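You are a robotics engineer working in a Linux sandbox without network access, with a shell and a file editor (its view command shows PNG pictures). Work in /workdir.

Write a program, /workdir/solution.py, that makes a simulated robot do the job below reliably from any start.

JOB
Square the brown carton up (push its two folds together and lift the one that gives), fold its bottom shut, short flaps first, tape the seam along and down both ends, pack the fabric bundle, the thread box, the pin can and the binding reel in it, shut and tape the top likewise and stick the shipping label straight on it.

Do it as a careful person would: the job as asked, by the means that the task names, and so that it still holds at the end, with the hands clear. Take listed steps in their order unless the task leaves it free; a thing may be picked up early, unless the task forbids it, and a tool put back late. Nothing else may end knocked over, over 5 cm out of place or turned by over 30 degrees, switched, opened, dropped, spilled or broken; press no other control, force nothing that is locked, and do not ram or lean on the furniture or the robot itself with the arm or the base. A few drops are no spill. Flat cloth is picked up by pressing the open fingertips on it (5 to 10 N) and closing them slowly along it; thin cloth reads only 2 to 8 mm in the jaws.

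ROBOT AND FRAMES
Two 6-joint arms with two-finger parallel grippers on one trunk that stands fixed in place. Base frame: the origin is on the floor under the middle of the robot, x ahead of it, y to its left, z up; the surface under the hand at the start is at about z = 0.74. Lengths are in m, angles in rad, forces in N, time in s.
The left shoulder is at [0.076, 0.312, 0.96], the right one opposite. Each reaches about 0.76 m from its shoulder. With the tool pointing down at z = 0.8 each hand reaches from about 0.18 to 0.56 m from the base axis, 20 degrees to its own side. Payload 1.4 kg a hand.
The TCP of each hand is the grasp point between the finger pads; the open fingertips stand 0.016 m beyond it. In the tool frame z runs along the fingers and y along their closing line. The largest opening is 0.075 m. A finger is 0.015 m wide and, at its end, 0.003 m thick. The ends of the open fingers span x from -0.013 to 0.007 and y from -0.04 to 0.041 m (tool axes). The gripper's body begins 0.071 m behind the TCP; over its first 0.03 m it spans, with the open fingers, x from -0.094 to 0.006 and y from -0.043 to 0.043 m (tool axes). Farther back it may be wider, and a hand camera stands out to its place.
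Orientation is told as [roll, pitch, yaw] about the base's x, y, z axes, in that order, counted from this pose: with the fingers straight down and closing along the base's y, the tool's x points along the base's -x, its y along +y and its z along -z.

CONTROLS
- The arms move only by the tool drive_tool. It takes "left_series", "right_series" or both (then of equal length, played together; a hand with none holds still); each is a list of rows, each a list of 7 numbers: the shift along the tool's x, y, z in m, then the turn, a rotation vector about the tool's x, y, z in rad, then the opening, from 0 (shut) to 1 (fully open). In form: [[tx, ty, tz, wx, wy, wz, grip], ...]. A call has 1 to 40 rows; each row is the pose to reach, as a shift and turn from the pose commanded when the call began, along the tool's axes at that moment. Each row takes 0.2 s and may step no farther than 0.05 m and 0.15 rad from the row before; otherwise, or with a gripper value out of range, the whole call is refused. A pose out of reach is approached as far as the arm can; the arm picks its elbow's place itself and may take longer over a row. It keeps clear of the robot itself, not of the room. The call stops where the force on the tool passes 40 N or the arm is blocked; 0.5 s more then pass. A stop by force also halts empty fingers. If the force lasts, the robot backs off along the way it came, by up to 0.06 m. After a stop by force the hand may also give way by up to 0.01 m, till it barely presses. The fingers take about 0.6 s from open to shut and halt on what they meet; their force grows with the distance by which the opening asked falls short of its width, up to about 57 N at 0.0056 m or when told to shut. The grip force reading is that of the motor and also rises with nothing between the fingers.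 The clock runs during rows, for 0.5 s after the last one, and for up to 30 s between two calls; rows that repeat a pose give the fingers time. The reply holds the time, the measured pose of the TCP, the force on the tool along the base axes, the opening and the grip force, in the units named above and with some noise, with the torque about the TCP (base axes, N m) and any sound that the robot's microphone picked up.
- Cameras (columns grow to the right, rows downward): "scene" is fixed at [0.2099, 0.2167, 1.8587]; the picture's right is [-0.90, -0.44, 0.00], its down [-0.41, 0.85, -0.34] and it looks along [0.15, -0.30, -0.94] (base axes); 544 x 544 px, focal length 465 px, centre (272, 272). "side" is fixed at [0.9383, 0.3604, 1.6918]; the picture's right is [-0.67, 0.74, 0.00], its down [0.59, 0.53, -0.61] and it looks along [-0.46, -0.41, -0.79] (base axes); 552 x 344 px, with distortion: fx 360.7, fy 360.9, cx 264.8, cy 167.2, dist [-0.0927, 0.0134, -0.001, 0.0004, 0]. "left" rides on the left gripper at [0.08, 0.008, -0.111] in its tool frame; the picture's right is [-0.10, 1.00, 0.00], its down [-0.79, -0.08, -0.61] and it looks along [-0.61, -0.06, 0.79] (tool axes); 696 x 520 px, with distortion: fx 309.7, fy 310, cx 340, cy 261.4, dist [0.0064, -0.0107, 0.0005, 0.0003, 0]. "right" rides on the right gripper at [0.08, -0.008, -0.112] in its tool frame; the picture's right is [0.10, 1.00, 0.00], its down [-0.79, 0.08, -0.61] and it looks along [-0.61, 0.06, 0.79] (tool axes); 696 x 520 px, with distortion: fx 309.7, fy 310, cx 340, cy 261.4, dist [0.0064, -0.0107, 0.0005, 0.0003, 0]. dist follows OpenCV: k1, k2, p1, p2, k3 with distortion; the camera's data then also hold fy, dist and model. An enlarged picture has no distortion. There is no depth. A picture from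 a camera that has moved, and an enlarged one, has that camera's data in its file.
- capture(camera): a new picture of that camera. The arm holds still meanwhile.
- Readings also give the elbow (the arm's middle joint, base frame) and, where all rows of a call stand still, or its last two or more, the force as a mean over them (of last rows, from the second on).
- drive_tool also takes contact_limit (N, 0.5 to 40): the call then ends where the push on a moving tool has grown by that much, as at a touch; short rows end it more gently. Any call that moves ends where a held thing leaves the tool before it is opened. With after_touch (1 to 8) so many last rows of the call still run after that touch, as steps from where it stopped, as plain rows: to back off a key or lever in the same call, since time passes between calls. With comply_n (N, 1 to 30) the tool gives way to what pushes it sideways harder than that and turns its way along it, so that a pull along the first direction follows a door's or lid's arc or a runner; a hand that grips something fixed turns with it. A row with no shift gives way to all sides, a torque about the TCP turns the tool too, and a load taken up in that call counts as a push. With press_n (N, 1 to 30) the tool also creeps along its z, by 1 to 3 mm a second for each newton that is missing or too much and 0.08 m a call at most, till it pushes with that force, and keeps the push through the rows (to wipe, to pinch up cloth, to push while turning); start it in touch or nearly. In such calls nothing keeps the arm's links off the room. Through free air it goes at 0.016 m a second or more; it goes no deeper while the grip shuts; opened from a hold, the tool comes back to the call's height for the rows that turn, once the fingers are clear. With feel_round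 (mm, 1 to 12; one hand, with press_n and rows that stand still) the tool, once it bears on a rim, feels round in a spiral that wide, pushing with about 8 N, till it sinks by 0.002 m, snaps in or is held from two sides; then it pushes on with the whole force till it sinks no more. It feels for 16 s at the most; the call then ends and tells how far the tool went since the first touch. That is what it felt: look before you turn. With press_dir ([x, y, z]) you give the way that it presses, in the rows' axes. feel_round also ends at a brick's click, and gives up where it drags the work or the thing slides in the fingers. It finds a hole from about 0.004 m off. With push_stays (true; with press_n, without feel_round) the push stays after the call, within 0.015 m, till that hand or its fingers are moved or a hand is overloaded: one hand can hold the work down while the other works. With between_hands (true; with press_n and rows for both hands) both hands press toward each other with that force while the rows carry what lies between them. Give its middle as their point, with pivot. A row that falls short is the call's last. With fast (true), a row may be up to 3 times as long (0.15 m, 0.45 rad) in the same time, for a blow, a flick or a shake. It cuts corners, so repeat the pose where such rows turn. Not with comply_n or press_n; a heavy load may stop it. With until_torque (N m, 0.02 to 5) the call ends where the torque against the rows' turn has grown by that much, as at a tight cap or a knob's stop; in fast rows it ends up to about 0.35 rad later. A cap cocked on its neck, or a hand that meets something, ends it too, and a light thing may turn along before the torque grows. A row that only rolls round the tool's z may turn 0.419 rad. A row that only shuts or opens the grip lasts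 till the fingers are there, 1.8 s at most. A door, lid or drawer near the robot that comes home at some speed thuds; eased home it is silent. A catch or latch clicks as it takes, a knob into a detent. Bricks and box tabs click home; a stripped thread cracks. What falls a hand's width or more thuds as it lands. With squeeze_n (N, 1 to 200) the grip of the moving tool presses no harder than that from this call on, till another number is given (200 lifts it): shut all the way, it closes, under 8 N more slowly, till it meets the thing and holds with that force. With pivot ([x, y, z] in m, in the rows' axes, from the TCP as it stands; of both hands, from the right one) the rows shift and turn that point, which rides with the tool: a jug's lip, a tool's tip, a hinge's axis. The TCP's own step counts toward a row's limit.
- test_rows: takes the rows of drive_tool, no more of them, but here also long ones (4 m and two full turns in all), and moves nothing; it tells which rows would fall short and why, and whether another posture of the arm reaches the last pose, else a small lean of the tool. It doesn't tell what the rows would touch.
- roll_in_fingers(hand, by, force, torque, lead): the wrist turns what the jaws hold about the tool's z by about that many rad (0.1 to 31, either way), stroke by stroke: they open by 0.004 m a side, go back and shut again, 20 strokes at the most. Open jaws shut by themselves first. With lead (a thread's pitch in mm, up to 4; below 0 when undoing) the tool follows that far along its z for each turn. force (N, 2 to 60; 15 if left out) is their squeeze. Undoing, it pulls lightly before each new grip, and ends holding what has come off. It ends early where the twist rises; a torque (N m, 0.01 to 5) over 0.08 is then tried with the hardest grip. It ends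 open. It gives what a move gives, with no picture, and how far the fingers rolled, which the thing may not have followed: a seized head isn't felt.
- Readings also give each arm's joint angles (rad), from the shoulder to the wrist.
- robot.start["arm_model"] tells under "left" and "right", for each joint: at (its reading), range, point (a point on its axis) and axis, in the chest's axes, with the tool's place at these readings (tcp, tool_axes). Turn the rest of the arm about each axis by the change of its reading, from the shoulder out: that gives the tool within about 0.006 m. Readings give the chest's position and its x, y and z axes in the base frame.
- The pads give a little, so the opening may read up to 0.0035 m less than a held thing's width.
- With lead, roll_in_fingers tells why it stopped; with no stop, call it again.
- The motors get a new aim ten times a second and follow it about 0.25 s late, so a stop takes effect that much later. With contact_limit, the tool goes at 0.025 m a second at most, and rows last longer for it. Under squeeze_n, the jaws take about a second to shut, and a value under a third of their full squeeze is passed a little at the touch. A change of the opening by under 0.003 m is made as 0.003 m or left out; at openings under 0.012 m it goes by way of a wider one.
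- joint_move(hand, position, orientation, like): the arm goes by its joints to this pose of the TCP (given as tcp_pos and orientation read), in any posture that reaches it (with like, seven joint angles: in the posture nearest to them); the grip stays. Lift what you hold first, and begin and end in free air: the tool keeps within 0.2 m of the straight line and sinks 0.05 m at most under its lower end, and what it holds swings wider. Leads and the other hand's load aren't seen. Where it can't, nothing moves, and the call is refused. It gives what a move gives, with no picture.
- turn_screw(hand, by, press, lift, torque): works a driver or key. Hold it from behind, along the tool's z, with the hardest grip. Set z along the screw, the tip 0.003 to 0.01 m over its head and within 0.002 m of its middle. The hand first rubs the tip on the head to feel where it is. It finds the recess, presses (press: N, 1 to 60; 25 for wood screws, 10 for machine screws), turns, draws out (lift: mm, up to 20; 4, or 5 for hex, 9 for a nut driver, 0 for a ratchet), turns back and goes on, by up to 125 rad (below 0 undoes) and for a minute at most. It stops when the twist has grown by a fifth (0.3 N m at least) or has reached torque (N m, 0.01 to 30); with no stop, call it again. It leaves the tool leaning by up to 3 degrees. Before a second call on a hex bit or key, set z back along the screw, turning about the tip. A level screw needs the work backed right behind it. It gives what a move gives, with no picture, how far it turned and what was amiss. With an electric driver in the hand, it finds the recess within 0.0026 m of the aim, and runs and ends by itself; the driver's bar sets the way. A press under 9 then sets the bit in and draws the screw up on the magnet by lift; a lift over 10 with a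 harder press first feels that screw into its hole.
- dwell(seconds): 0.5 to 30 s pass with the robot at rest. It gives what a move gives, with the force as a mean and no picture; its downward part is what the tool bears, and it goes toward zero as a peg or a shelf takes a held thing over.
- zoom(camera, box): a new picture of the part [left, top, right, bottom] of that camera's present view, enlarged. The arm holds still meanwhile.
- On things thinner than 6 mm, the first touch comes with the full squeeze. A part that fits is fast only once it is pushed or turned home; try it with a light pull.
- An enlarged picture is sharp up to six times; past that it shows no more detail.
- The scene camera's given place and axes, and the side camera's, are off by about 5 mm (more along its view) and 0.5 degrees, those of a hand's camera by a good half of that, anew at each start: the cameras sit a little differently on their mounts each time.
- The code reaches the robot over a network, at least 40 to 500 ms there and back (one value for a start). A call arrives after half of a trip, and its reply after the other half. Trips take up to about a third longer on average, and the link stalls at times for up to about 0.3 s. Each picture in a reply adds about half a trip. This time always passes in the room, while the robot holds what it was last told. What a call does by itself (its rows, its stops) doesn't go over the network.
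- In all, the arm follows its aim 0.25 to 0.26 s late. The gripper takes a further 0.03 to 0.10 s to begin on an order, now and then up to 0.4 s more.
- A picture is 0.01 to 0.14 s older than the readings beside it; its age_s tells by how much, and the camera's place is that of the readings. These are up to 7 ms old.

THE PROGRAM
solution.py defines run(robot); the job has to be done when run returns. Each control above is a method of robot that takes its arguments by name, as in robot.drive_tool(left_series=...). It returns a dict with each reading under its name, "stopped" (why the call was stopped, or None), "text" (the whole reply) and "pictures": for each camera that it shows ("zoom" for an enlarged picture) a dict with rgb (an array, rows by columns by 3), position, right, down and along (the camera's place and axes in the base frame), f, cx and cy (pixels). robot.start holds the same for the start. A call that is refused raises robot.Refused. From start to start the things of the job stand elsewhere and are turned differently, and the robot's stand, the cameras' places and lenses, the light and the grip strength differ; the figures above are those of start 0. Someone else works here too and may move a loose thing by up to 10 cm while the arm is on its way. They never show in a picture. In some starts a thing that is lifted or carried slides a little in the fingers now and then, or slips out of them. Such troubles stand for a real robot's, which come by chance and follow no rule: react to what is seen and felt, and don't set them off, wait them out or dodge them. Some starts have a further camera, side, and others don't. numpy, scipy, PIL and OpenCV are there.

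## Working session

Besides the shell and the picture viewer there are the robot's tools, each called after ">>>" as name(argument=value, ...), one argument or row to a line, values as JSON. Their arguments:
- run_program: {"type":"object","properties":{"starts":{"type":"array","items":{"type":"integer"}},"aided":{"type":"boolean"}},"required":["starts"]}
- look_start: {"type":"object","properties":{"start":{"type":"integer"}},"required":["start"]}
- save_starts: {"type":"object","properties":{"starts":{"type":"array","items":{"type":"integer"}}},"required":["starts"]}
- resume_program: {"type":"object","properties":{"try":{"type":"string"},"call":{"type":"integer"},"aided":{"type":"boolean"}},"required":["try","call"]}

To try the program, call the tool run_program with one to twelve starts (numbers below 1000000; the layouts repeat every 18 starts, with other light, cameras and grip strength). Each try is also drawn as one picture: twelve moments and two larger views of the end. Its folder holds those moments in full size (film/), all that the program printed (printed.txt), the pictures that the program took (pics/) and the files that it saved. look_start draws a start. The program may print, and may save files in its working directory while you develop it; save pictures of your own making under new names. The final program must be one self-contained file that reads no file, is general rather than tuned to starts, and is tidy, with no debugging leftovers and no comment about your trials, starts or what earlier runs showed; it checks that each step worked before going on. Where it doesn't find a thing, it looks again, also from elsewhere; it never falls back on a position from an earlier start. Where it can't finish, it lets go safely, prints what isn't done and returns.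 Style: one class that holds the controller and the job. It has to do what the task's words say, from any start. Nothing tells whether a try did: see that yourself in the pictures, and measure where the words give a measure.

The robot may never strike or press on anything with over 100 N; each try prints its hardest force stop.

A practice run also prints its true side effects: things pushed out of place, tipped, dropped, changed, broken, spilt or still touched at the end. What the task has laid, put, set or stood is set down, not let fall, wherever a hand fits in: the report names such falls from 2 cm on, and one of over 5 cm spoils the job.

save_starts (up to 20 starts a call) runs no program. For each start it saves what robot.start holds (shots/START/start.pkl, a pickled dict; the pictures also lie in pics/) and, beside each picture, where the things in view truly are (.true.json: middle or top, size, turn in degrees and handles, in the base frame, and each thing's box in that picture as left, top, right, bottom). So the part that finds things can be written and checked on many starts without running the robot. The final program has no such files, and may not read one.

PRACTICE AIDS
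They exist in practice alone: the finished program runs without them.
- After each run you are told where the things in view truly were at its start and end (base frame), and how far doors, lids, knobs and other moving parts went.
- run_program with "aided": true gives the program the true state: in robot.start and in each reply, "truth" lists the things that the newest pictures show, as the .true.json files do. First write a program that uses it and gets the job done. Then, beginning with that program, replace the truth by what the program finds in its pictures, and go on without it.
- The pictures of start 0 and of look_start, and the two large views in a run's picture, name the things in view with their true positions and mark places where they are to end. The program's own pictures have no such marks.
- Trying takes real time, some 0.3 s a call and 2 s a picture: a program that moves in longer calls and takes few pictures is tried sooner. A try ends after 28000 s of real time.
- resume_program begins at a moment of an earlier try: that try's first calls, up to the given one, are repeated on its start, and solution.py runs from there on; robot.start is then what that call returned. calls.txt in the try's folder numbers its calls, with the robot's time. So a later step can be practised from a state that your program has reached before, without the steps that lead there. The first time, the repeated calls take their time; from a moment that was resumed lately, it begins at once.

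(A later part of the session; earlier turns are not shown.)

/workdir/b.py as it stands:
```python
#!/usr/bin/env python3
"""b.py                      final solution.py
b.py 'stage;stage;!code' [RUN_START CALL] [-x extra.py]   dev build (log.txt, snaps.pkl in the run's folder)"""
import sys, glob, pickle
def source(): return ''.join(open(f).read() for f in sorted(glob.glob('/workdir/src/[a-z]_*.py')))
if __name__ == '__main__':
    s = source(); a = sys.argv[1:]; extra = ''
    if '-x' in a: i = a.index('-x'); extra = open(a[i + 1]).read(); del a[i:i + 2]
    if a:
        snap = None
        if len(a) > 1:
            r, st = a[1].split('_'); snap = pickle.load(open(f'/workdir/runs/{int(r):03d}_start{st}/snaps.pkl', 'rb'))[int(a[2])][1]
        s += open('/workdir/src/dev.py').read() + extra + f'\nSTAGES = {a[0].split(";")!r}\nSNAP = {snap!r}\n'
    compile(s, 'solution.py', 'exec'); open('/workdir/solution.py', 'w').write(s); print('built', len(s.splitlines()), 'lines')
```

View /workdir/runs/109_start310/film.png

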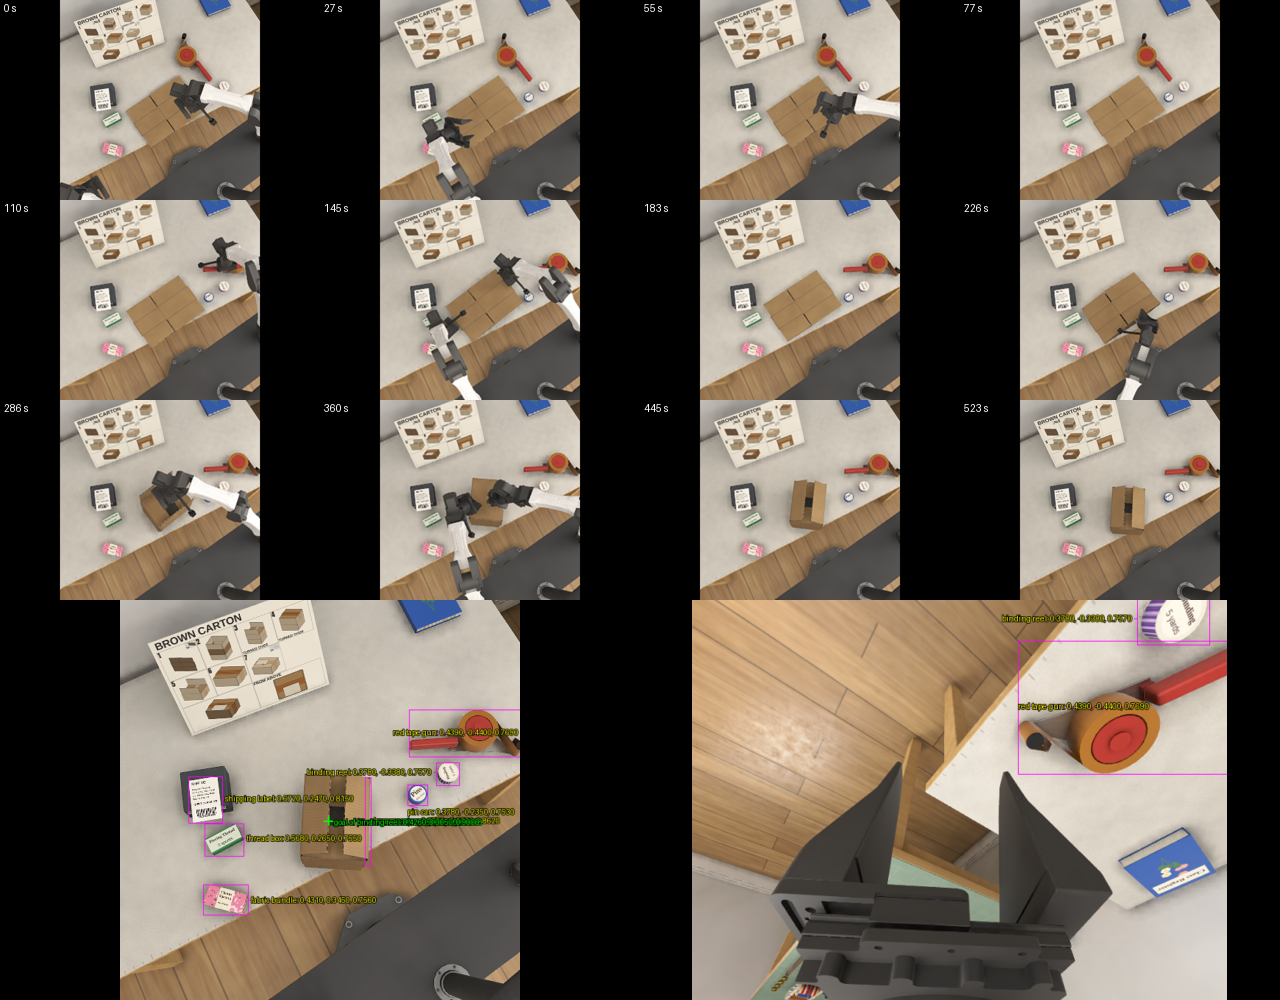

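```bash
cd /workdir && ls runs/109_start310 runs/109_start310/pics | tr '\n' ' ' | cut -c1-3000; echo; sed -n 1,5p runs/109_start310/calls.txt | cut -c1-400; cat src/dev.py; cat mont.py
```

```text
runs/109_start310: calls.txt film film.png pics printed.txt solution.py  runs/109_start310/pics: 000_left.json 000_left.png 000_right.json 000_right.png 000_scene.json 000_scene.png 000_side.json 000_side.png 005_zoom.json 005_zoom.png 006_zoom.json 006_zoom.png 007_zoom.json 007_zoom.png 008_zoom.json 008_zoom.png 009_zoom.json 009_zoom.png 012_left.json 012_left.png 014_left.json 014_left.png 016_left.json 016_left.png 019_left.json 019_left.png 021_left.json 021_left.png 023_left.json 023_left.png 026_left.json 026_left.png 028_left.json 028_left.png 033_right.json 033_right.png 035_right.json 035_right.png 037_right.json 037_right.png 040_right.json 040_right.png 042_right.json 042_right.png 044_right.json 044_right.png 047_right.json 047_right.png 049_right.json 049_right.png 052_zoom.json 052_zoom.png 053_zoom.json 053_zoom.png 054_zoom.json 054_zoom.png 055_zoom.json 055_zoom.png 056_zoom.json 056_zoom.png 057_zoom.json 057_zoom.png 058_zoom.json 058_zoom.png 059_zoom.json 059_zoom.png 061_zoom.json 061_zoom.png 062_zoom.json 062_zoom.png 063_zoom.json 063_zoom.png 066_left.json 066_left.png 067_right.json 067_right.png 070_zoom.json 070_zoom.png 071_zoom.json 071_zoom.png 072_zoom.json 072_zoom.png 073_zoom.json 073_zoom.png 074_zoom.json 074_zoom.png 078_right.json 078_right.png 091_zoom.json 091_zoom.png 092_zoom.json 092_zoom.png 093_zoom.json 093_zoom.png 094_zoom.json 094_zoom.png 095_zoom.json 095_zoom.png 102_zoom.json 102_zoom.png 120_zoom.json 120_zoom.png 121_zoom.json 121_zoom.png 122_zoom.json 122_zoom.png 123_zoom.json 123_zoom.png 124_zoom.json 124_zoom.png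 125_zoom.json 125_zoom.png 132_zoom.json 132_zoom.png 146_zoom.json 146_zoom.png 147_zoom.json 147_zoom.png 149_zoom.json 149_zoom.png 150_zoom.json 150_zoom.png 151_zoom.json 151_zoom.png 161_zoom.json 161_zoom.png 162_zoom.json 162_zoom.png 163_zoom.json 163_zoom.png 164_zoom.json 164_zoom.png 165_zoom.json 165_zoom.png 175_zoom.json 175_zoom.png 176_zoom.json 176_zoom.png 177_zoom.json 177_zoom.png 178_zoom.json 178_zoom.png 179_zoom.json 179_zoom.png 186_zoom.json 186_zoom.png 187_zoom.json 187_zoom.png 188_zoom.json 188_zoom.png 189_zoom.json 189_zoom.png 190_zoom.json 190_zoom.png 209_zoom.json 209_zoom.png 210_zoom.json 210_zoom.png 211_zoom.json 211_zoom.png 212_zoom.json 212_zoom.png 213_zoom.json 213_zoom.png 225_zoom.json 225_zoom.png 226_zoom.json 226_zoom.png 227_zoom.json 227_zoom.png 228_zoom.json 228_zoom.png 229_zoom.json 229_zoom.png 235_zoom.json 235_zoom.png 236_zoom.json 236_zoom.png 237_zoom.json 237_zoom.png 238_zoom.json 238_zoom.png 239_zoom.json 239_zoom.png 240_zoom.json 240_zoom.png 241_zoom.json 241_zoom.png 243_right.json 243_right.png 260_zoom.json 260_zoom.png 261_zoom.json 261_zoom.png 262_zoom.json 262_zoom.png 263_zoom.json 263_zoom.png 264_zoom.json 264_zoom.png 265_zoom.json 265_zoom.png 266_zoom.json 266_zoom.png 268_right.json 268_right.png 285_zoom.json 285_zoom.png 286_zoom.json 286_zoom.png 287_zoom.json 287_zoom.png 288_zoom.json

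1 3.6 s drive_tool
2 4.5 s joint_move
3 5.3 s joint_move
4 5.4 s zoom
5 5.6 s zoom


# ================= dev harness
import pickle, base64, zlib, traceback, time, sys
np.set_printoptions(precision=3, suppress=True, linewidth=200)
LOG = []; TRUTH = {}; N = [0]
def log(*a): LOG.append(' '.join(str(x) for x in a))
def mm(v): return '[' + ' '.join(str(int(round(x * 1000))) for x in v) + ']'
def true_carton():
    t = TRUTH; k = 'brown carton'
    if not all(n in t for n in (k, k + ' back wall')): return ''
    f, b = (vec(*t[k + n]['centre']) for n in ('', ' back wall'))
    flaps = ' '.join(w[0] + e[0] + f"{t[n]['now']:.0f}" for e in ('bottom', 'top') for w in ('left', 'right', 'front', 'back') if (n := f'{k} {w} {e} flap') in t and abs(t[n]['now']) > 2.5)
    return f"C{mm((f + b) / 2)} y{(t[k]['yaw'] + 180) % 180 - 90:.0f} t{t[k]['tilt']} s{180 - t[k + ' back wall']['now']:.0f} {flaps}"
def wrap(name, after):
    f = getattr(Packer, name, None)
    def g(self, *a, **k):
        t = time.process_time(); r = f(self, *a, **k); after(self, r, time.process_time() - t, *a, **k); return r
    if f: setattr(Packer, name, g)
def after_call(self, r, dt, control, **k):
    N[0] += 1; TRUTH.update({t['name']: t for t in r.get('truth', [])})
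    if control in ('drive_tool', 'joint_move', 'dwell'):
        fr = [f.name for f in traceback.extract_stack() if f.name not in ('g', 'after_call', 'play', 'drive', 'move', 'go', 'both', '<genexpr>', '<lambda>')][-1]
        s = ''
        for h in SIDE:
            if h + '_series' in k or k.get('hand') == h:
                p = self.pose(h); w = self.way[h]
                s += f" {h[0]}{mm(p.p + p.R @ w.at)} e{mm(p.p + p.R @ w.at - w.p - w.R @ w.at)} r{np.degrees(norm(rotation_vector(p.R @ w.R.T))):.0f} o{self.opening(h) * 1000:.1f}" + (f" F{np.round(r[h + '_ft_force']).astype(int)}{norm(vec(*r[h + '_ft_force'])):.0f}" if fr in ('push', 'open_carton') else '')
        notes = [l[:110] for l in r.get('text', '').splitlines() if any(w in l for w in ('out of reach', 'leant', 'heard', 'left the'))]
        log(N[0], fr, s, true_carton(), *notes, r.get('stopped') or '')
wrap('call', after_call)
wrap('find_carton', lambda self, c, dt, *a, **k: log(N[0], f'  SEEN C{mm(c.p)} y{heading(c):.1f} s{c.skew:.1f} up{c.up} fit {FIT[0]:.2f} true', true_carton(), f'{dt:.0f}s'))
def after_note(self, r, dt, name, *a, **k):
    t = TRUTH.get('red tape gun' if name == GUN else name)
    p = r and (on(r, lying(.030, .018, 0, 0)).p if name == GUN else r.p)
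    log(N[0], '  SEEN', name, r and f'{mm(p[:2])} y{bearing(r.R[:, 0]):.0f}', t and f"true {mm(t['centre'])} y{t['yaw']} t{t['tilt']}")
wrap('note', after_note)
wrap('calibrate', lambda self, r, dt: log('  CAL', *[f'{np.degrees(o[:6]).round(1)}{mm(o[6:])}' for o in self.arm_error.values()], self.scene_error, f'{dt:.0f}s'))
wrap('sighting', lambda self, r, dt, *a: LOG.__setitem__(-1, LOG[-1] + f' |{r and len(r[0])}'))
wrap('best_spot', lambda self, r, dt, name, *a: log('  SPOT', name, mm(r.p[:2]), f'{bearing(r.R[:, 0]):.0f} {dt:.0f}s'))
wrap('plan_zone', lambda self, r, dt: log('  ZONE flat', mm(self.flat_spot.p[:2]), 'bench', mm(self.bench.p[:2]), 'edge', np.round(self.edge, 3)))
wrap('roll', lambda self, r, dt, *a: LOG.__setitem__(-1, LOG[-1] + f' ROLLER {mm(r)}'))
def after_room(self, r, dt):
    from PIL import Image
    Image.fromarray((np.minimum(self.room.image, .03) / .03 * 150 + 100 * (self.room.image > 0)).astype(np.uint8)[::-2, ::-2]).save('room.png')
wrap('map_room', after_room)
def look(self, cam, p, half):
    v = view_of(self.robot.capture(camera=cam)['pictures'][cam]); N[0] += 1; c = project(v, np.array(p)); r = half * v.focal[0] / norm(v.p - p); h, w = v.image.shape[:2]
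    self.call('zoom', camera=cam, box=[int(max(c[0] - r * w / h, 0)), int(max(c[1] - r, 0)), int(min(c[0] + r * w / h, w)), int(min(c[1] + r, h))])
FIT = [0]; _fit = fit_carton; _like = likeness
def fit_carton(*a):
    r = _fit(*a); FIT[0] = r[1]; return r
def likeness(*a):
    r = _like(*a); log(N[0], f'  like {r[0]:.2f} {mm(r[1])}'); return r
_hub = hub_offset; _tape = taped_share
def taped_share(*a):
    r = _tape(*a); log(N[0], f'  taped {r:.2f}'); return r
def hub_offset(v):
    r = _hub(v); log(N[0], '  hub', r if r is None else (r * 1000).round(1)); return r
_fl = fit_label
def fit_label(v, g, *a, **k):
    r = _fl(v, g, *a, **k); t = TRUTH.get(LABEL)
    if traceback.extract_stack()[-2].name != 'detect_label': log(N[0], '  labelfit', r and (mm(r.p), mm(on(inverse(g), r).p), round(float(bearing(on(inverse(g), r).R[:, 0])), 1)), t and f"true {mm(t['centre'])} y{t['yaw']} z{mm(t['foot_top_z'])}")
    return r
def plain(v):
    if isinstance(v, tuple) and hasattr(v, '_fields'):
        return ('@' + type(v).__name__, [plain(x) for x in (v._replace(image=v.image.shape) if isinstance(v, View) else v)])
    if isinstance(v, dict): return {k: plain(x) for k, x in v.items() if k != 'pictures'}
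    if isinstance(v, (list, tuple)): return type(v)(plain(x) for x in v)
    if isinstance(v, np.ndarray): return ('@a', v.shape, (np.minimum(v, .1) * 1000).astype(np.uint8).tobytes()) if v.size > 50000 else ('@l', v.tolist())
    return v.item() if isinstance(v, np.generic) else v
def fancy(v):
    if isinstance(v, tuple) and v and isinstance(v[0], str) and v[0][0] == '@':
        if v[0] == '@l': return np.array(v[1])
        if v[0] == '@a': return np.frombuffer(v[2], np.uint8).reshape(v[1]) / 1000
        r = globals()[v[0][1:]](*[fancy(x) for x in v[1]])
        return r._replace(image=np.zeros(r.image, np.float32)) if v[0] == '@View' else r
    if isinstance(v, dict): return {k: fancy(x) for k, x in v.items()}
    return type(v)(fancy(x) for x in v) if isinstance(v, (list, tuple)) else v
SNAPS = {}
def snap(self, name):
    SNAPS[N[0]] = (name, base64.b64encode(zlib.compress(pickle.dumps((N[0], TRUTH, plain({k: v for k, v in self.__dict__.items() if k != 'robot'}))), 9)))
    log(f'== {name} @{N[0]}')
_att = Packer.attempt
def attempt(self, step, *a):
    def logged(*a):
        snap(self, step.__name__ + ''.join(f'({x!r})' for x in a))
        try: return step(*a)
        except Exception as e: log('FAILED', repr(e)); print(step.__name__, N[0], str(e)[:70]); raise
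    if SKIP[0]:
        if SKIP[0][0] == step.__name__ and (len(SKIP[0]) == 1 or a == SKIP[0][1:]): SKIP[1] -= 1
        if SKIP[1]: return
        SKIP[0] = None
    if step.__name__ == STOP[0]: raise StopIteration
    return _att(self, logged, *a)
Packer.attempt = attempt; SKIP = [None, 1]; STOP = [None]
def job(self, first=None, nth=1, stop=None):
    SKIP[:] = (first,) if isinstance(first, str) else first, nth; STOP[0] = stop
    try: self.work()
    except StopIteration: pass
def run(robot):
    if SNAP:
        self = Packer.__new__(Packer); N[0], t, d = pickle.loads(zlib.decompress(base64.b64decode(SNAP))); TRUTH.update(t)
        self.__dict__.update(fancy(d)); self.robot = robot; self.call('capture', camera='scene')
    else: self = Packer(robot)
    try:
        for name in STAGES:
            snap(self, name); exec('self.' + name + '()' * (name[-1] != ')') if not name.startswith('!') else name[1:], globals(), {'self': self})
        snap(self, 'end')
    except Exception as e:
        log('FAILED', repr(e), '' if isinstance(e, RuntimeError) else traceback.format_exc()); print(LOG[-1][:100]); snap(self, 'failed')
    open('log.txt', 'w').write('\n'.join(LOG) + '\n'); pickle.dump(SNAPS, open('snaps.pkl', 'wb'))
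#!/usr/bin/env python3
"""mont.py out.png cols width files..."""
import sys
from PIL import Image, ImageDraw
out, cols, w = sys.argv[1], int(sys.argv[2]), int(sys.argv[3])
ims=[]
for f in sys.argv[4:]:
    im=Image.open(f).convert('RGB'); h=int(im.height*w/im.width); im=im.resize((w,h),Image.LANCZOS)
    d=ImageDraw.Draw(im); d.rectangle([0,0,110,12],fill=(0,0,0)); d.text((2,0),f.split('/')[-1][:-4],fill=(255,255,0)); ims.append(im)
rows=[ims[i:i+cols] for i in range(0,len(ims),cols)]
H=sum(max(i.height for i in r) for r in rows)
W=Image.new('RGB',(w*cols,H)); y=0
for r in rows:
    for k,i in enumerate(r): W.paste(i,(k*w,y))
    y+=max(i.height for i in r)
W.save(out)
```

View /workdir/runs/109_start309/film.png

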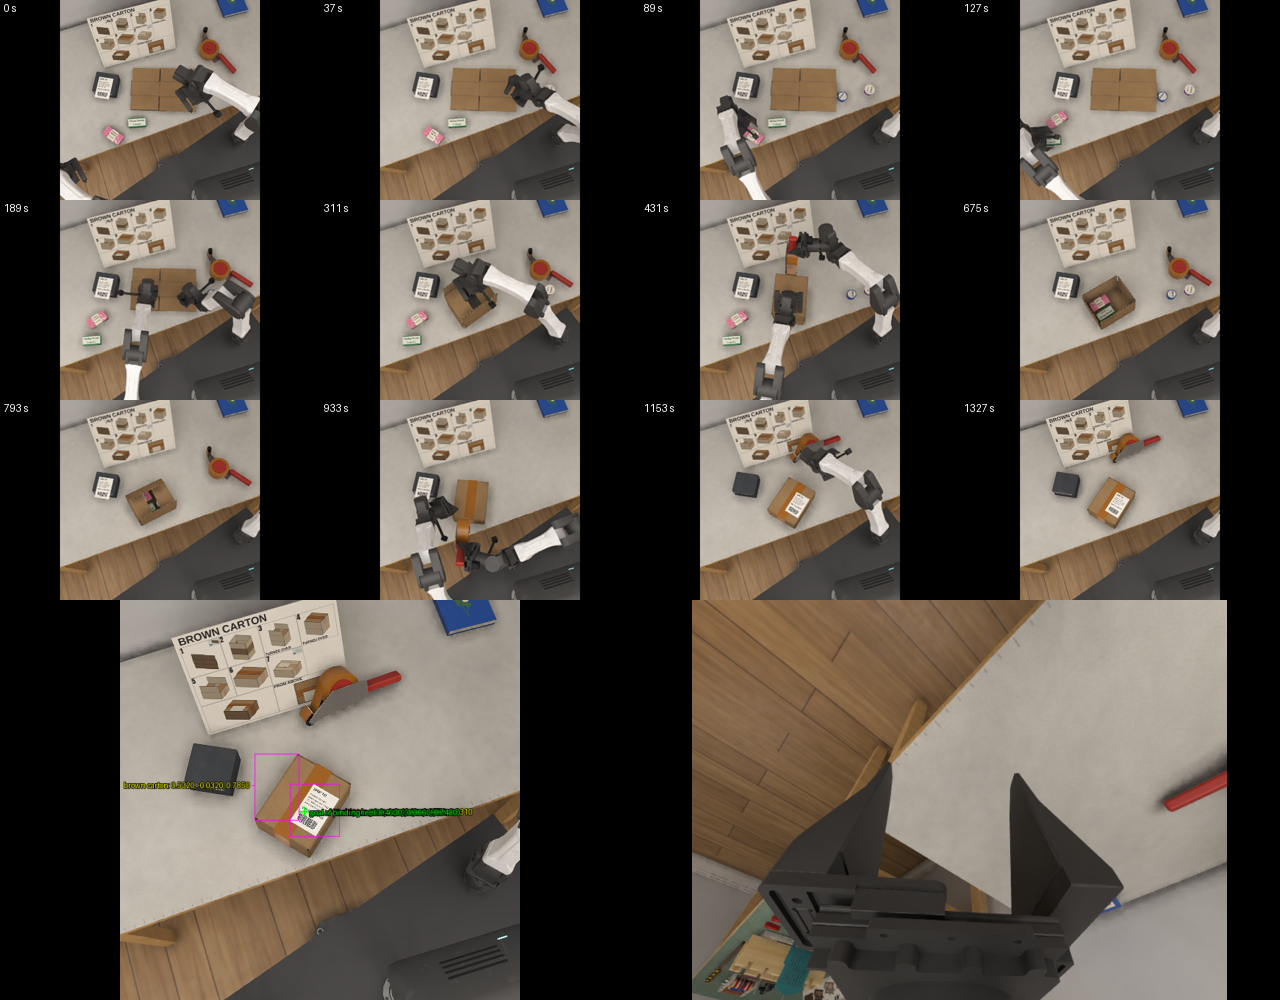

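```bash
cd /workdir && ls runs/109_start308/pics/*.png | tail -32 | xargs -n1 basename | tr '\n' ' '; echo; ls runs/109_start309/pics/*.png | tail -90 | xargs -n1 basename | tr '\n' ' '; echo; python3 b.py "!job(self,stop='lay_on_side')"
```

```text
528_zoom.png 529_zoom.png 535_zoom.png 536_zoom.png 538_left.png 543_zoom.png 552_zoom.png 553_zoom.png 554_zoom.png 555_zoom.png 562_zoom.png 563_zoom.png 564_zoom.png 565_zoom.png 566_zoom.png 567_zoom.png 568_zoom.png 569_zoom.png 570_zoom.png 571_zoom.png 572_zoom.png 573_zoom.png 575_right.png 579_zoom.png 580_zoom.png 582_right.png 586_zoom.png 587_zoom.png 589_right.png 593_zoom.png 594_zoom.png 597_right.png 
540_zoom.png 541_zoom.png 542_zoom.png 543_zoom.png 549_zoom.png 550_zoom.png 551_zoom.png 552_zoom.png 553_zoom.png 554_zoom.png 555_zoom.png 556_zoom.png 557_zoom.png 558_zoom.png 559_zoom.png 560_zoom.png 561_zoom.png 562_zoom.png 563_zoom.png 564_zoom.png 567_right.png 569_right.png 571_right.png 573_right.png 575_right.png 577_right.png 579_right.png 582_left.png 584_left.png 586_left.png 588_left.png 590_left.png 592_left.png 594_zoom.png 595_zoom.png 596_zoom.png 597_zoom.png 598_zoom.png 599_zoom.png 602_right.png 604_right.png 606_right.png 608_right.png 610_right.png 612_right.png 614_right.png 617_left.png 619_left.png 621_left.png 623_left.png 625_left.png 627_left.png 629_zoom.png 630_zoom.png 631_zoom.png 632_zoom.png 633_zoom.png 634_zoom.png 637_right.png 639_right.png 641_right.png 643_right.png 645_right.png 647_right.png 649_right.png 652_left.png 654_left.png 656_left.png 658_left.png 660_left.png 662_left.png 664_zoom.png 665_zoom.png 666_zoom.png 667_zoom.png 668_zoom.png 669_zoom.png 671_right.png 674_right.png 676_right.png 678_right.png 680_right.png 682_right.png 684_right.png 687_left.png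 689_left.png 691_left.png 693_left.png 695_left.png 697_left.png 
built 2308 lines
```

>>> run_program(
  starts=[310],
  aided=true,
)

```text
start 310: the program ran to its end; ended at 483 s after 267 calls; force stops 0; side effects: none; picture: runs/110_start310/film.png
truly, at the start (base frame, m): brown carton middle [0.449, 0.078, 0.742], turned -89.0 degrees; fabric bundle middle [0.431, 0.345, 0.756], turned -139.0 degrees; brown carton inside top [0.411, 0.078, 0.821], turned -89.0 degrees; thread box middle [0.568, 0.265, 0.755], turned -95.0 degrees; pin can middle [0.378, -0.235, 0.753], turned -85.0 degrees; binding reel middle [0.378, -0.338, 0.757], turned -12.0 degrees; shipping label middle [0.672, 0.247, 0.815], turned -115.0 degrees; brown carton back bottom flap middle [0.368, -0.079, 0.751], turned to 0.0 degrees (shut 90.0, open 0.0); brown carton back wall middle [0.451, -0.077, 0.751], turned to 178.0 degrees (shut 90.0, open 0.0); brown carton front bottom flap middle [0.366, 0.077, 0.742], turned to 0.0 degrees (shut 90.0, open 0.0); brown carton left bottom flap middle [0.369, 0.101, 0.748], turned to 0.0 degrees (shut 90.0, open 0.0); brown carton back top flap middle [0.534, -0.076, 0.751], turned to 0.0 degrees (shut 90.0, open 0.0); brown carton left wall middle [0.449, 0.102, 0.748], turned to 2.0 degrees (shut 90.0, open 0.0); brown carton front top flap middle [0.532, 0.08, 0.742], turned to 0.0 degrees (shut 90.0, open 0.0); brown carton left top flap middle [0.528, 0.103, 0.748], turned to 0.0 degrees (shut 90.0, open 0.0); red tape gun middle [0.599, -0.28, 0.769], turned 1.0 degrees
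truly, at the end (base frame, m): brown carton middle [0.377, -0.064, 0.862], turned -36.0 degrees; fabric bundle middle [0.431, 0.345, 0.756], turned -139.0 degrees; brown carton inside top [0.424, 0.001, 0.9], turned -36.0 degrees; thread box middle [0.568, 0.265, 0.755], turned -95.0 degrees; pin can middle [0.378, -0.235, 0.753], turned -85.0 degrees; binding reel middle [0.378, -0.338, 0.757], turned -12.0 degrees; shipping label middle [0.672, 0.247, 0.815], turned -115.0 degrees; red tape gun middle [0.439, -0.442, 0.769], turned -120.0 degrees
truly, parts that move: brown carton back bottom flap turns from 90 (shut) to 0 (open) degrees: 0 at the start, -8.8 to 90.3 on the way, 53 at the end; brown carton back wall turns from 90 (shut) to 0 (open) degrees: 178 at the start, 45 to 178 on the way, 90.7 at the end; brown carton front bottom flap turns from 90 (shut) to 0 (open) degrees: 0 at the start, -4.2 to 90.3 on the way, 49.3 at the end; brown carton left bottom flap turns from 90 (shut) to 0 (open) degrees: 0 at the start, -0.9 to 119.4 on the way, 87.5 at the end; brown carton back top flap turns from 90 (shut) to 0 (open) degrees: 0 at the start, -0.4 to 3.5 on the way, 1.2 at the end; brown carton left wall turns from 90 (shut) to 0 (open) degrees: 2 at the start, 2 to 135 on the way, 89.3 at the end; brown carton front top flap turns from 90 (shut) to 0 (open) degrees: 0 at the start, -2.9 to 1.9 on the way, 0.8 at the end; brown carton left top flap turns from 90 (shut) to 0 (open) degrees: 0 at the start, -1.4 to 0.1 on the way, -1.3 at the end
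tape 189 the long flaps do not lie level
Trying again, as the long flaps do not lie level.
tape 212 the long flaps do not lie level
Trying again, as the long flaps do not lie level.
tape 235 the long flaps do not lie level
Trying again, as the long flaps do not lie level.
tape 258 the long flaps do not lie level
Stopped, as the long flaps do not lie level. Still to do: tape its bottom, pack it, shut its top, tape its top, stick the label on, put the tape gun back.
```

```bash
cd /workdir && grep -n "CAL\|hold_seam\|ZONE\|press_long\|push \|crease" runs/110_start310/log.txt | cut -c1-230 | head -40; echo; echo others; for f in $(ls -d runs/09*_*/ runs/10[0-8]_*/ ); do [ -f $f/log.txt ] && grep -h " hold_seam " $f/log.txt | grep -v "^==" | sed "s|^|$f |" | cut -c1-90; done | awk '{print $1,$7,$8,$9}' | tr '\n' ';' | cut -c1-4000
```

```text
33:  CAL [-0.3 -0.1  0.9  1.2 -0.5 -2.6][0 -3 1 1 0 15] [-1.  -0.7  1.4  2.   0.2 -2.3][1 1 0 -3 1 1] [-0.001  0.001 -0.003 -0.01  -0.006 -0.004] 4s
51:  ZONE flat [480 -10] bench [455 -20] edge [0.326 0.13 ]
80:86 push  l[471 162 728] e[2 4 5] r0 o37.4 F[-5  4  4]8 r[478 -201 741] e[-2 3 1] r0 o0.0 F[-3 -1  5]6 C[484 -13 746] y2 t0 s2  
81:87 push  l[470 160 728] e[2 1 5] r0 o37.4 F[-2 10  3]10 r[478 -197 742] e[-1 6 2] r1 o0.0 F[ 2 -7  6]9 C[484 -13 746] y2 t0 s2  
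82:88 push  l[463 158 748] e[-5 1 -5] r1 o37.4 F[ 0 11 -3]12 r[478 -196 742] e[-1 7 2] r1 o0.0 F[-1 -9  6]11 C[480 -13 756] y4 t3 s2  
83:89 push  l[462 154 776] e[-6 1 -7] r2 o37.4 F[-1 16 -1]16 r[478 -194 742] e[-1 9 2] r1 o0.0 F[  2 -13   6]14 C[480 -14 770] y4 t8 s2  
84:90 push  l[462 149 806] e[-6 2 -6] r1 o37.4 F[-6 20  1]21 r[478 -192 742] e[-1 11 2] r1 o0.0 F[  1 -17   6]18 C[480 -16 786] y4 t13 s2  
85:91 push  l[464 142 835] e[-5 4 -8] r1 o37.4 F[-1 18  1]18 r[478 -193 742] e[-2 10 2] r1 o0.0 F[ -5 -17   6]19 C[480 -20 800] y4 t20 s9  
86:92 push  l[470 59 902] e[1 -66 30] r14 o37.4 F[0 8 6]10 r[478 -192 742] e[-2 11 2] r1 o0.0 F[ -1 -16   6]17 C[482 -61 834] y4 t60 s62  
149:147 crease_long_flap  l[493 45 908] e[-3 0 -3] r1 o2.5 C[458 -17 865] y-7 t90 s88 lb89 rb90 bb82 
150:148 crease_long_flap  l[508 44 939] e[-3 0 1] r0 o2.5 C[461 -18 865] y-6 t89 s88 lb84 rb89 bb41 
165:161 crease_long_flap  l[407 38 907] e[-5 -2 -6] r2 o2.8 C[464 -18 862] y18 t90 s90 lb89 rb89 fb85 bb31 
166:162 crease_long_flap  l[395 35 944] e[0 0 -2] r1 o2.8 C[465 -16 864] y19 t91 s89 lb88 rb86 fb46 bb31 
177:== press_long_flaps @171
179:173 press_long_flaps  l[450 9 900] e[-1 4 -10] r2 o1.0 r[418 -34 913] e[-4 -3 2] r1 o1.4 C[464 -20 862] y52 t90 s90 lb90 rb86 fb90 bb90 bt4 
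180:174 press_long_flaps  l[479 41 962] e[0 0 -2] r0 o1.3 r[394 -67 962] e[0 0 -2] r0 o1.4 C[462 -20 862] y51 t90 s89 lb87 rb86 fb47 bb45 
197:189 hold_seam  l[409 5 893] e[-9 2 -16] r3 o74.3 C[462 -22 862] y51 t90 s90 lb90 rb86 fb87 bb90 
223:212 hold_seam  l[397 7 894] e[-11 1 -15] r3 o74.3 C[452 -19 862] y50 t90 s90 lb90 rb86 fb85 bb90 
249:235 hold_seam  l[381 22 893] e[-8 5 -16] r3 o74.3 C[436 -5 862] y54 t90 s90 lb90 rb86 fb87 bb90 
275:258 hold_seam  l[376 22 892] e[-9 4 -18] r3 o74.3 C[431 -4 862] y54 t90 s89 lb90 rb86 fb88 bb90 

others
runs/091_start115/ e[-3 1 -6];runs/091_start115/ e[-4 -1 -3];runs/091_start115/ e[-4 0 -2];runs/091_start14/ e[-3 -1 -4];runs/092_start117/ e[-3 -1 -5];runs/092_start117/ e[-3 0 -3];runs/092_start14/ e[-3 0 -6];runs/092_start14/ e[-3 0 -6];runs/095_start207/ e[-4 1 -5];runs/095_start207/ e[-4 -1 -4];runs/095_start213/ e[-6 -3 -6];runs/095_start213/ e[-5 2 -7];runs/102_start216/ e[-4 0 -6];runs/102_start265/ e[-2 0 -5];runs/102_start266/ e[-4 0 -7];runs/102_start268/ e[-2 0 -7];runs/102_start269/ e[-3 3 -5];runs/102_start270/ e[-3 2 -6];runs/102_start274/ e[-4 -1 -6];runs/105_start270/ e[-5 0 -9];runs/105_start270/ e[-5 2 -8];runs/106_start265/ e[-15 2 -22];runs/106_start265/ e[-23 10 -31];runs/106_start265/ e[-25 14 -39];runs/106_start265/ e[-26 15 -39];runs/108_start216/ e[-4 0 -6];runs/108_start216/ e[-6 0 -6];runs/108_start266/ e[-3 0 -6];runs/108_start266/ e[-4 1 -6];runs/108_start268/ e[-4 0 -7];runs/108_start269/ e[-3 0 -5];
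```

```bash
cd /workdir && for f in $(ls -d runs/0[89]*_*/ runs/1*_*/ ); do [ -f $f/log.txt ] && grep -h " CAL " $f/log.txt | sed "s|^|${f:5} |" | sed 's/\[[^]]*\.[^]]*\]//g' | cut -c1-70; done | tail -50; grep -n "def fingertips" -A28 src/b_vis.py; grep -n "OPEN_TIPS" src/*.py
```

```text
081_start6/   CAL [-9 1 0 -1 -1 -2] [8 1 -8 -3 1 0]  2s
082_start13/   CAL [-8 2 1 -1 -1 -1] [10 0 0 -1 1 -1]  3s
082_start14/   CAL [-5 -1 2 -1 -1 -3] [4 0 4 -2 0 4]  2s
082_start16/   CAL [2 2 0 -2 -1 0] [-6 1 1 -2 2 0]  3s
082_start17/   CAL [0 0 0 -1 -1 -2] [-2 2 -3 -3 1 0]  3s
082_start21/   CAL [-2 -4 3 -2 0 0] [3 4 1 -2 1 -2]  2s
082_start24/   CAL [-8 1 -1 -2 -1 -3] [8 2 -2 -2 1 0]  3s
083_start19/   CAL [5 -2 1 -3 -1 2] [-7 -1 3 -1 0 0]  3s
083_start20/   CAL [7 -3 -1 -2 0 2] [-6 3 4 -2 1 -1]  3s
083_start25/   CAL [2 -3 6 -2 -1 0] [-1 3 3 -1 0 -1]  2s
083_start30/   CAL [3 -4 -1 -1 -1 2] [-7 6 3 -1 0 -2]  3s
083_start33/   CAL [3 -2 -2 -1 0 1] [-5 0 6 -1 1 -1]  3s
083_start39/   CAL [-2 -2 -2 0 0 -2] [2 4 0 -2 1 -2]  2s
084_start20/   CAL [8 -3 -2 -3 -1 2] [-6 2 3 -2 1 0]  3s
084_start23/   CAL [4 -2 3 -2 -1 0] [-8 1 0 -2 0 -1]  3s
084_start28/   CAL [-2 0 5 -2 -1 1] [2 1 5 -1 1 -2]  2s
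084_start38/   CAL [7 -4 -2 -3 -1 1] [-8 2 4 -1 1 1]  3s
084_start48/   CAL [4 -6 -1 -1 0 0] [-6 7 1 0 0 -4]  3s
084_start51/   CAL [3 -2 -4 -1 -1 -2] [-4 4 4 -1 1 -1]  3s
089_start114/   CAL [-8 2 2 -2 0 0] [9 -1 -3 -1 0 0]  3s
089_start115/   CAL [3 -5 6 -2 0 -1] [-2 2 3 -2 0 0]  2s
090_start114/   CAL [-8 1 -1 -2 0 -1] [8 0 -3 0 0 -2]  3s
090_start115/   CAL [2 -6 6 -2 0 0] [-1 4 2 0 0 -2]  2s
090_start14/   CAL [-6 0 1 -2 0 0] [5 -1 0 -3 -1 2]  3s
091_start115/   CAL [3 -4 4 -3 -1 0] [-2 2 3 -1 0 -1]  2s
091_start14/   CAL [-5 0 0 -2 -1 -2] [4 -2 6 -2 -1 2]  3s
092_start117/   CAL [-2 -3 -1 -3 -1 -1] [-1 3 -3 -2 1 -2]  3s
092_start14/   CAL [-7 -2 0 -2 -1 -2] [6 1 -4 -2 0 2]  3s
095_start207/   CAL [0 -4 -3 -2 0 -2] [2 5 -2 -2 1 -2]  3s
095_start213/   CAL [5 1 1 -1 0 2] [-4 1 6 -1 2 -1]  3s
099_start258/   CAL [-9 2 -1 -2 -1 -1] [6 2 -1 -3 1 2]  3s
099_start259/   CAL [3 -5 6 -1 -1 0] [-2 5 -3 0 0 -3]  2s
099_start260/   CAL [-4 -3 3 0 1 -2] [5 4 -7 -3 0 -3]  3s
099_start263/   CAL [1 -2 0 0 0 -1] [-3 4 -2 -3 0 1]  3s
102_start216/   CAL [4 -1 -2 -2 -1 -1] [-6 3 -2 -3 1 0]  3s
102_start265/   CAL [-9 -1 0 -2 -1 0] [8 2 -2 -3 1 0]  3s
102_start266/   CAL [-8 1 1 -2 0 1] [9 0 -4 -1 0 -2]  3s
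102_start268/   CAL [5 -1 2 -1 -1 -1] [-2 1 2 -2 2 -1]  3s
102_start269/   CAL [0 2 -2 -1 -1 0] [-1 -1 -2 -3 1 -1]  3s
102_start270/   CAL [6 0 -5 -2 -1 -1] [-7 1 0 -4 0 0]  3s
102_start274/   CAL [-1 -2 -2 -1 -2 0] [3 5 -3 -3 1 -1]  3s
106_start265/   CAL [-8 -2 -3 -2 -1 -3] [8 3 1 -2 1 1]  3s
106_start266/   CAL [-7 1 -1 -2 -1 0] [8 -1 -3 -2 0 0]  3s
106_start274/   CAL [0 -2 -3 -1 -2 -2] [2 6 0 -3 1 0]  3s
108_start216/   CAL [4 -1 -5 -2 -1 -1] [-6 3 1 -3 1 0]  3s
108_start266/   CAL [-8 0 7 -2 0 1] [9 0 2 -1 0 0]  3s
108_start268/   CAL [5 -2 2 -2 -1 1] [-2 2 1 -2 1 -1]  3s
108_start269/   CAL [0 1 0 -2 -2 -1] [-1 0 -4 -3 2 -2]  3s
108_start274/   CAL [0 -2 -3 -1 -1 -1] [3 6 0 -2 2 -1]  3s
110_start310/   CAL [0 -3 1 1 0 15] [1 1 0 -3 1 1]  4s
389:def fingertips(views, expected):
390-    """The pixels of the dark fingers' tips, which stay in place in all of a hand's views."""
391-    light, tips = np.percentile([view.image[..., 0] for view in views], 85, axis=0), []
392-    for left, top in expected.round().astype(int) - 18:
393-        window = light[top:top + 37, left:left + 37]
394-        dark = np.argwhere(window <= (window.min() + window[0].mean()) / 2)
395-        tips.append(dark[dark[:, 0] <= dark[0, 0] + 1].mean(0)[::-1] + (left, top - 1))
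396-    return np.array(tips)
397-
398-
399-def likeness(known, seen, usable):
400-    """The best correlation of a plan's image with a larger one, and the shift that gives it."""
401-    size, spare, valid = len(known), len(seen) - len(known), pictured(known)
402-    known, seen = (cv2.GaussianBlur(image, (0, 0), 1.5) for image in (known, seen))
403-    scores = [(0, 0, 0)]
404-    for i, j in itertools.product(range(0, spare + 1, 2), repeat=2):
405-        mask = usable[i:i + size, j:j + size] & valid
406-        if mask.mean() > .2:
407-            a, b = known[mask], seen[i:i + size, j:j + size][mask]
408-            a, b = (a - a.mean(0)).ravel(), (b - b.mean(0)).ravel()
409-            scores.append((a @ b / (norm(a) * max(norm(b), .7 * norm(a)) + 1e-6), i, j))
410-    score, i, j = max(scores)
411-    return score * (0 < i < spare and 0 < j < spare), vec(i - spare / 2, j - spare / 2, 0) / 1000
412-
413-
414-def hub_offset(view):
415-    """How far the dark ring round the gun's hub lies off its place, in a view given in the gun's frame."""
416-    def errors(offset):
417-        return norm(ground(view, pixels, GUN_HUB[2] + offset[2]) - GUN_HUB - offset) - HUB_RADIUS
src/b_vis.py:17:OPEN_TIPS = np.array([(.007, -.039, .001), (.007, .039, .001)])
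src/d_ctl.py:441:        tips = {hand: fingertips(views, project(views[0], OPEN_TIPS)) for hand, views in own.items()}
src/d_ctl.py:450:            pixels += [(project(cameras[hand], OPEN_TIPS) - tips[hand]).ravel() for hand in SIDE]
```

```bash
cd /workdir && python3 mont.py v/m.png 4 330 runs/109_start310/pics/0[12]*_left.png
```

```text
(no output)
```

View /workdir/v/m.png

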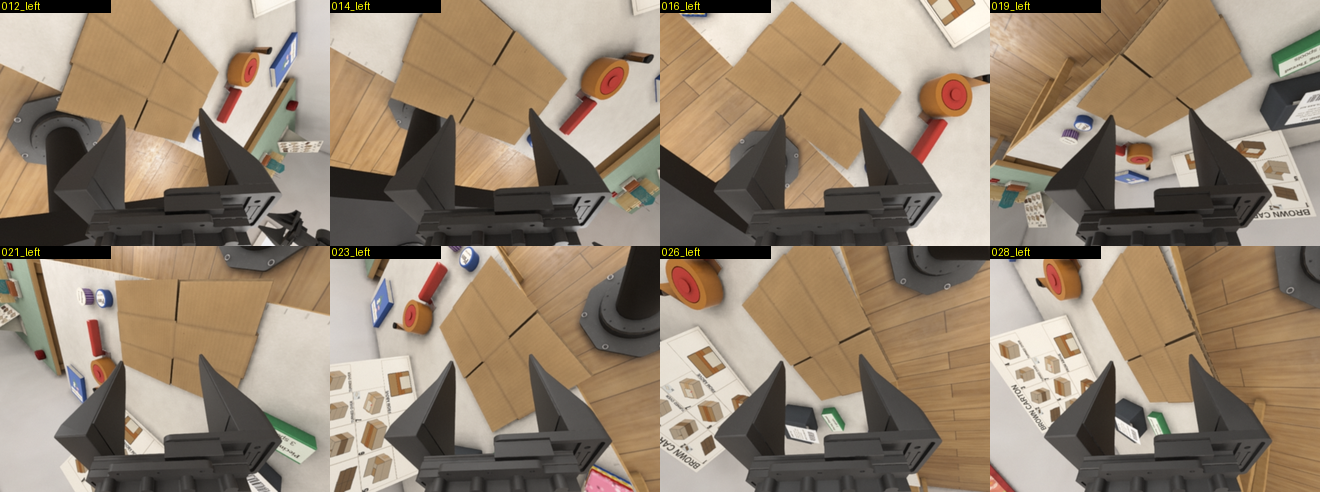

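```bash
cd /workdir && export OMP_NUM_THREADS=1 && cat t_cal2.py | head -40; sed -n 1,75p src/b_vis.py; cat runs/109_start310/pics/012_left.json | cut -c1-900
```

```text
from t_cal import *
from multiprocessing import Pool
def one(d):
    try: P,fit,zs,hands=setup(d)
    except Exception as e: return d[-3:],'-'
    if fit<.5: return d[-3:],'-'
    v=picture(zs[1]); s,x,match,us=detail(P,v,(6,3,3))
    r=least_squares(lambda y: misses(v,edge_points(panels(changed(P.carton,*y))),match),np.zeros(3),x_scale=[.01,.01,1]).fun
    dist=norm(v.p-P.carton.p)
    return d[-3:],s,'%.2f'%(norm(x[:3])/dist),'rms%.1fmm'%(r.std()*dist/v.focal[0]*1000)
with Pool(2) as p: print(' | '.join(' '.join(r) for r in p.imap(one, sorted(glob.glob('runs/08[78]_start*')+glob.glob('runs/093_start*')))))


# ---------------------------------------------------------------- pictures

# A picture, balanced so that the table is white, with its camera's pose (right, down, along) and lens.
View = namedtuple('View', 'p R focal centre bend image')
# A picture redrawn as seen from straight above: rows run along x and columns along y, 1 mm apart.
Plan = namedtuple('Plan', 'corner image')
WORKTOP = vec(.5, 0, 0), vec(.35, .75)  # the middle and the half size of what is looked at
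FARTHEST = .72  # how far ahead a fingertip reaches

# A block is a middle and three half edges; these weights give its corners and points along its edges.
CORNERS = np.array([(1, *signs) for signs in itertools.product((-1, 1), repeat=3)])
EDGE_MARKS = [(np.insert(vec(1, *signs), axis, t), np.eye(4)[axis]) for axis, count in ((1, 18), (2, 8))
              for signs in itertools.product((-1, 1), repeat=2) for t in np.linspace(-.9, .9, count)]
EDGE_POINTS, EDGE_RUNS = np.array(EDGE_MARKS).swapaxes(0, 1)
OPEN_TIPS = np.array([(.007, -.039, .001), (.007, .039, .001)])
FAIR_FIT, GOOD_FIT = .42, .6


def table_colour(rgb):
    pixels = rgb[::4, ::4].reshape(-1, 3).astype(float)
    grey = pixels[np.ptp(pixels, axis=1) < .22 * pixels.max(1)]
    if len(grey) < 50:
        return np.full(3, 180.)
    return np.median(grey[grey.sum(1) >= .7 * np.percentile(grey.sum(1), 90)], axis=0)


def view_of(picture):
    rgb = np.asarray(picture['rgb'])
    axes = Rotation.from_matrix(np.column_stack([picture[k] for k in ('right', 'down', 'along')])).as_matrix()
    return View(vec(*picture['position']), axes, vec(picture['f'], picture.get('fy', picture['f'])),
                vec(picture['cx'], picture['cy']) - .5, tuple(picture.get('dist', (0, 0)))[:2],
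                (rgb / table_colour(rgb)).astype(np.float32))


def project(view, points):
    local = (points - view.p) @ view.R
    flat = np.clip(local[..., :2] / np.maximum(local[..., 2:], 1e-3), -1.5, 1.5)
    square = (flat ** 2).sum(-1, keepdims=True)
    return flat * (1 + view.bend[0] * square + view.bend[1] * square ** 2) * view.focal + view.centre


def ground(view, pixels, z):
    """Where the rays through these pixels meet the level z."""
    flat = (pixels - view.centre) / view.focal
    rays = np.concatenate([flat, np.ones_like(flat[..., :1])], -1) @ view.R.T
    return view.p + rays * (z - view.p[2]) / np.minimum(rays[..., 2:], -1e-3)


def sample(image, pixels, order=1, outside=0):
    return map_coordinates(image, [pixels[..., 1], pixels[..., 0]], order=order, cval=outside)


def plan_of(view, middle, half, z):
    corner = middle[:2] - half
    x, y = np.meshgrid(*[c + np.arange(round(h * 2000)) / 1000 for c, h in zip(corner, half)], indexing='ij')
    pixels = project(view, np.stack([x, y, np.full_like(x, z)], -1)).astype(np.float32)
    return Plan(corner, cv2.remap(view.image, pixels, None, cv2.INTER_LINEAR))


def shares(image):
    """The shares of red, green and blue in each pixel, and its brightness."""
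    smooth = cv2.GaussianBlur(image, (0, 0), .8)
    total = smooth.sum(2) + .05
    return (*np.moveaxis(smooth, 2, 0) / total, total / 3)


def brownness(image):
    r, g, b, _ = shares(image)
    return np.clip(np.minimum(r - g, g - b) / .07 - .15, 0, 1)


def bare(image):
    """Where an image has the table's colour."""
{"position": [0.3931, 0.2123, 1.0423], "right": [0.3968, -0.6791, 0.6175], "down": [-0.9139, -0.2296, 0.3348], "along": [-0.0856, -0.6972, -0.7117], "f": 309.7, "cx": 340.0, "cy": 261.4, "fy": 310.0, "dist": [0.0064, -0.0107, 0.0005, 0.0003, 0], "model": "radial", "age_s": 0.036}
```

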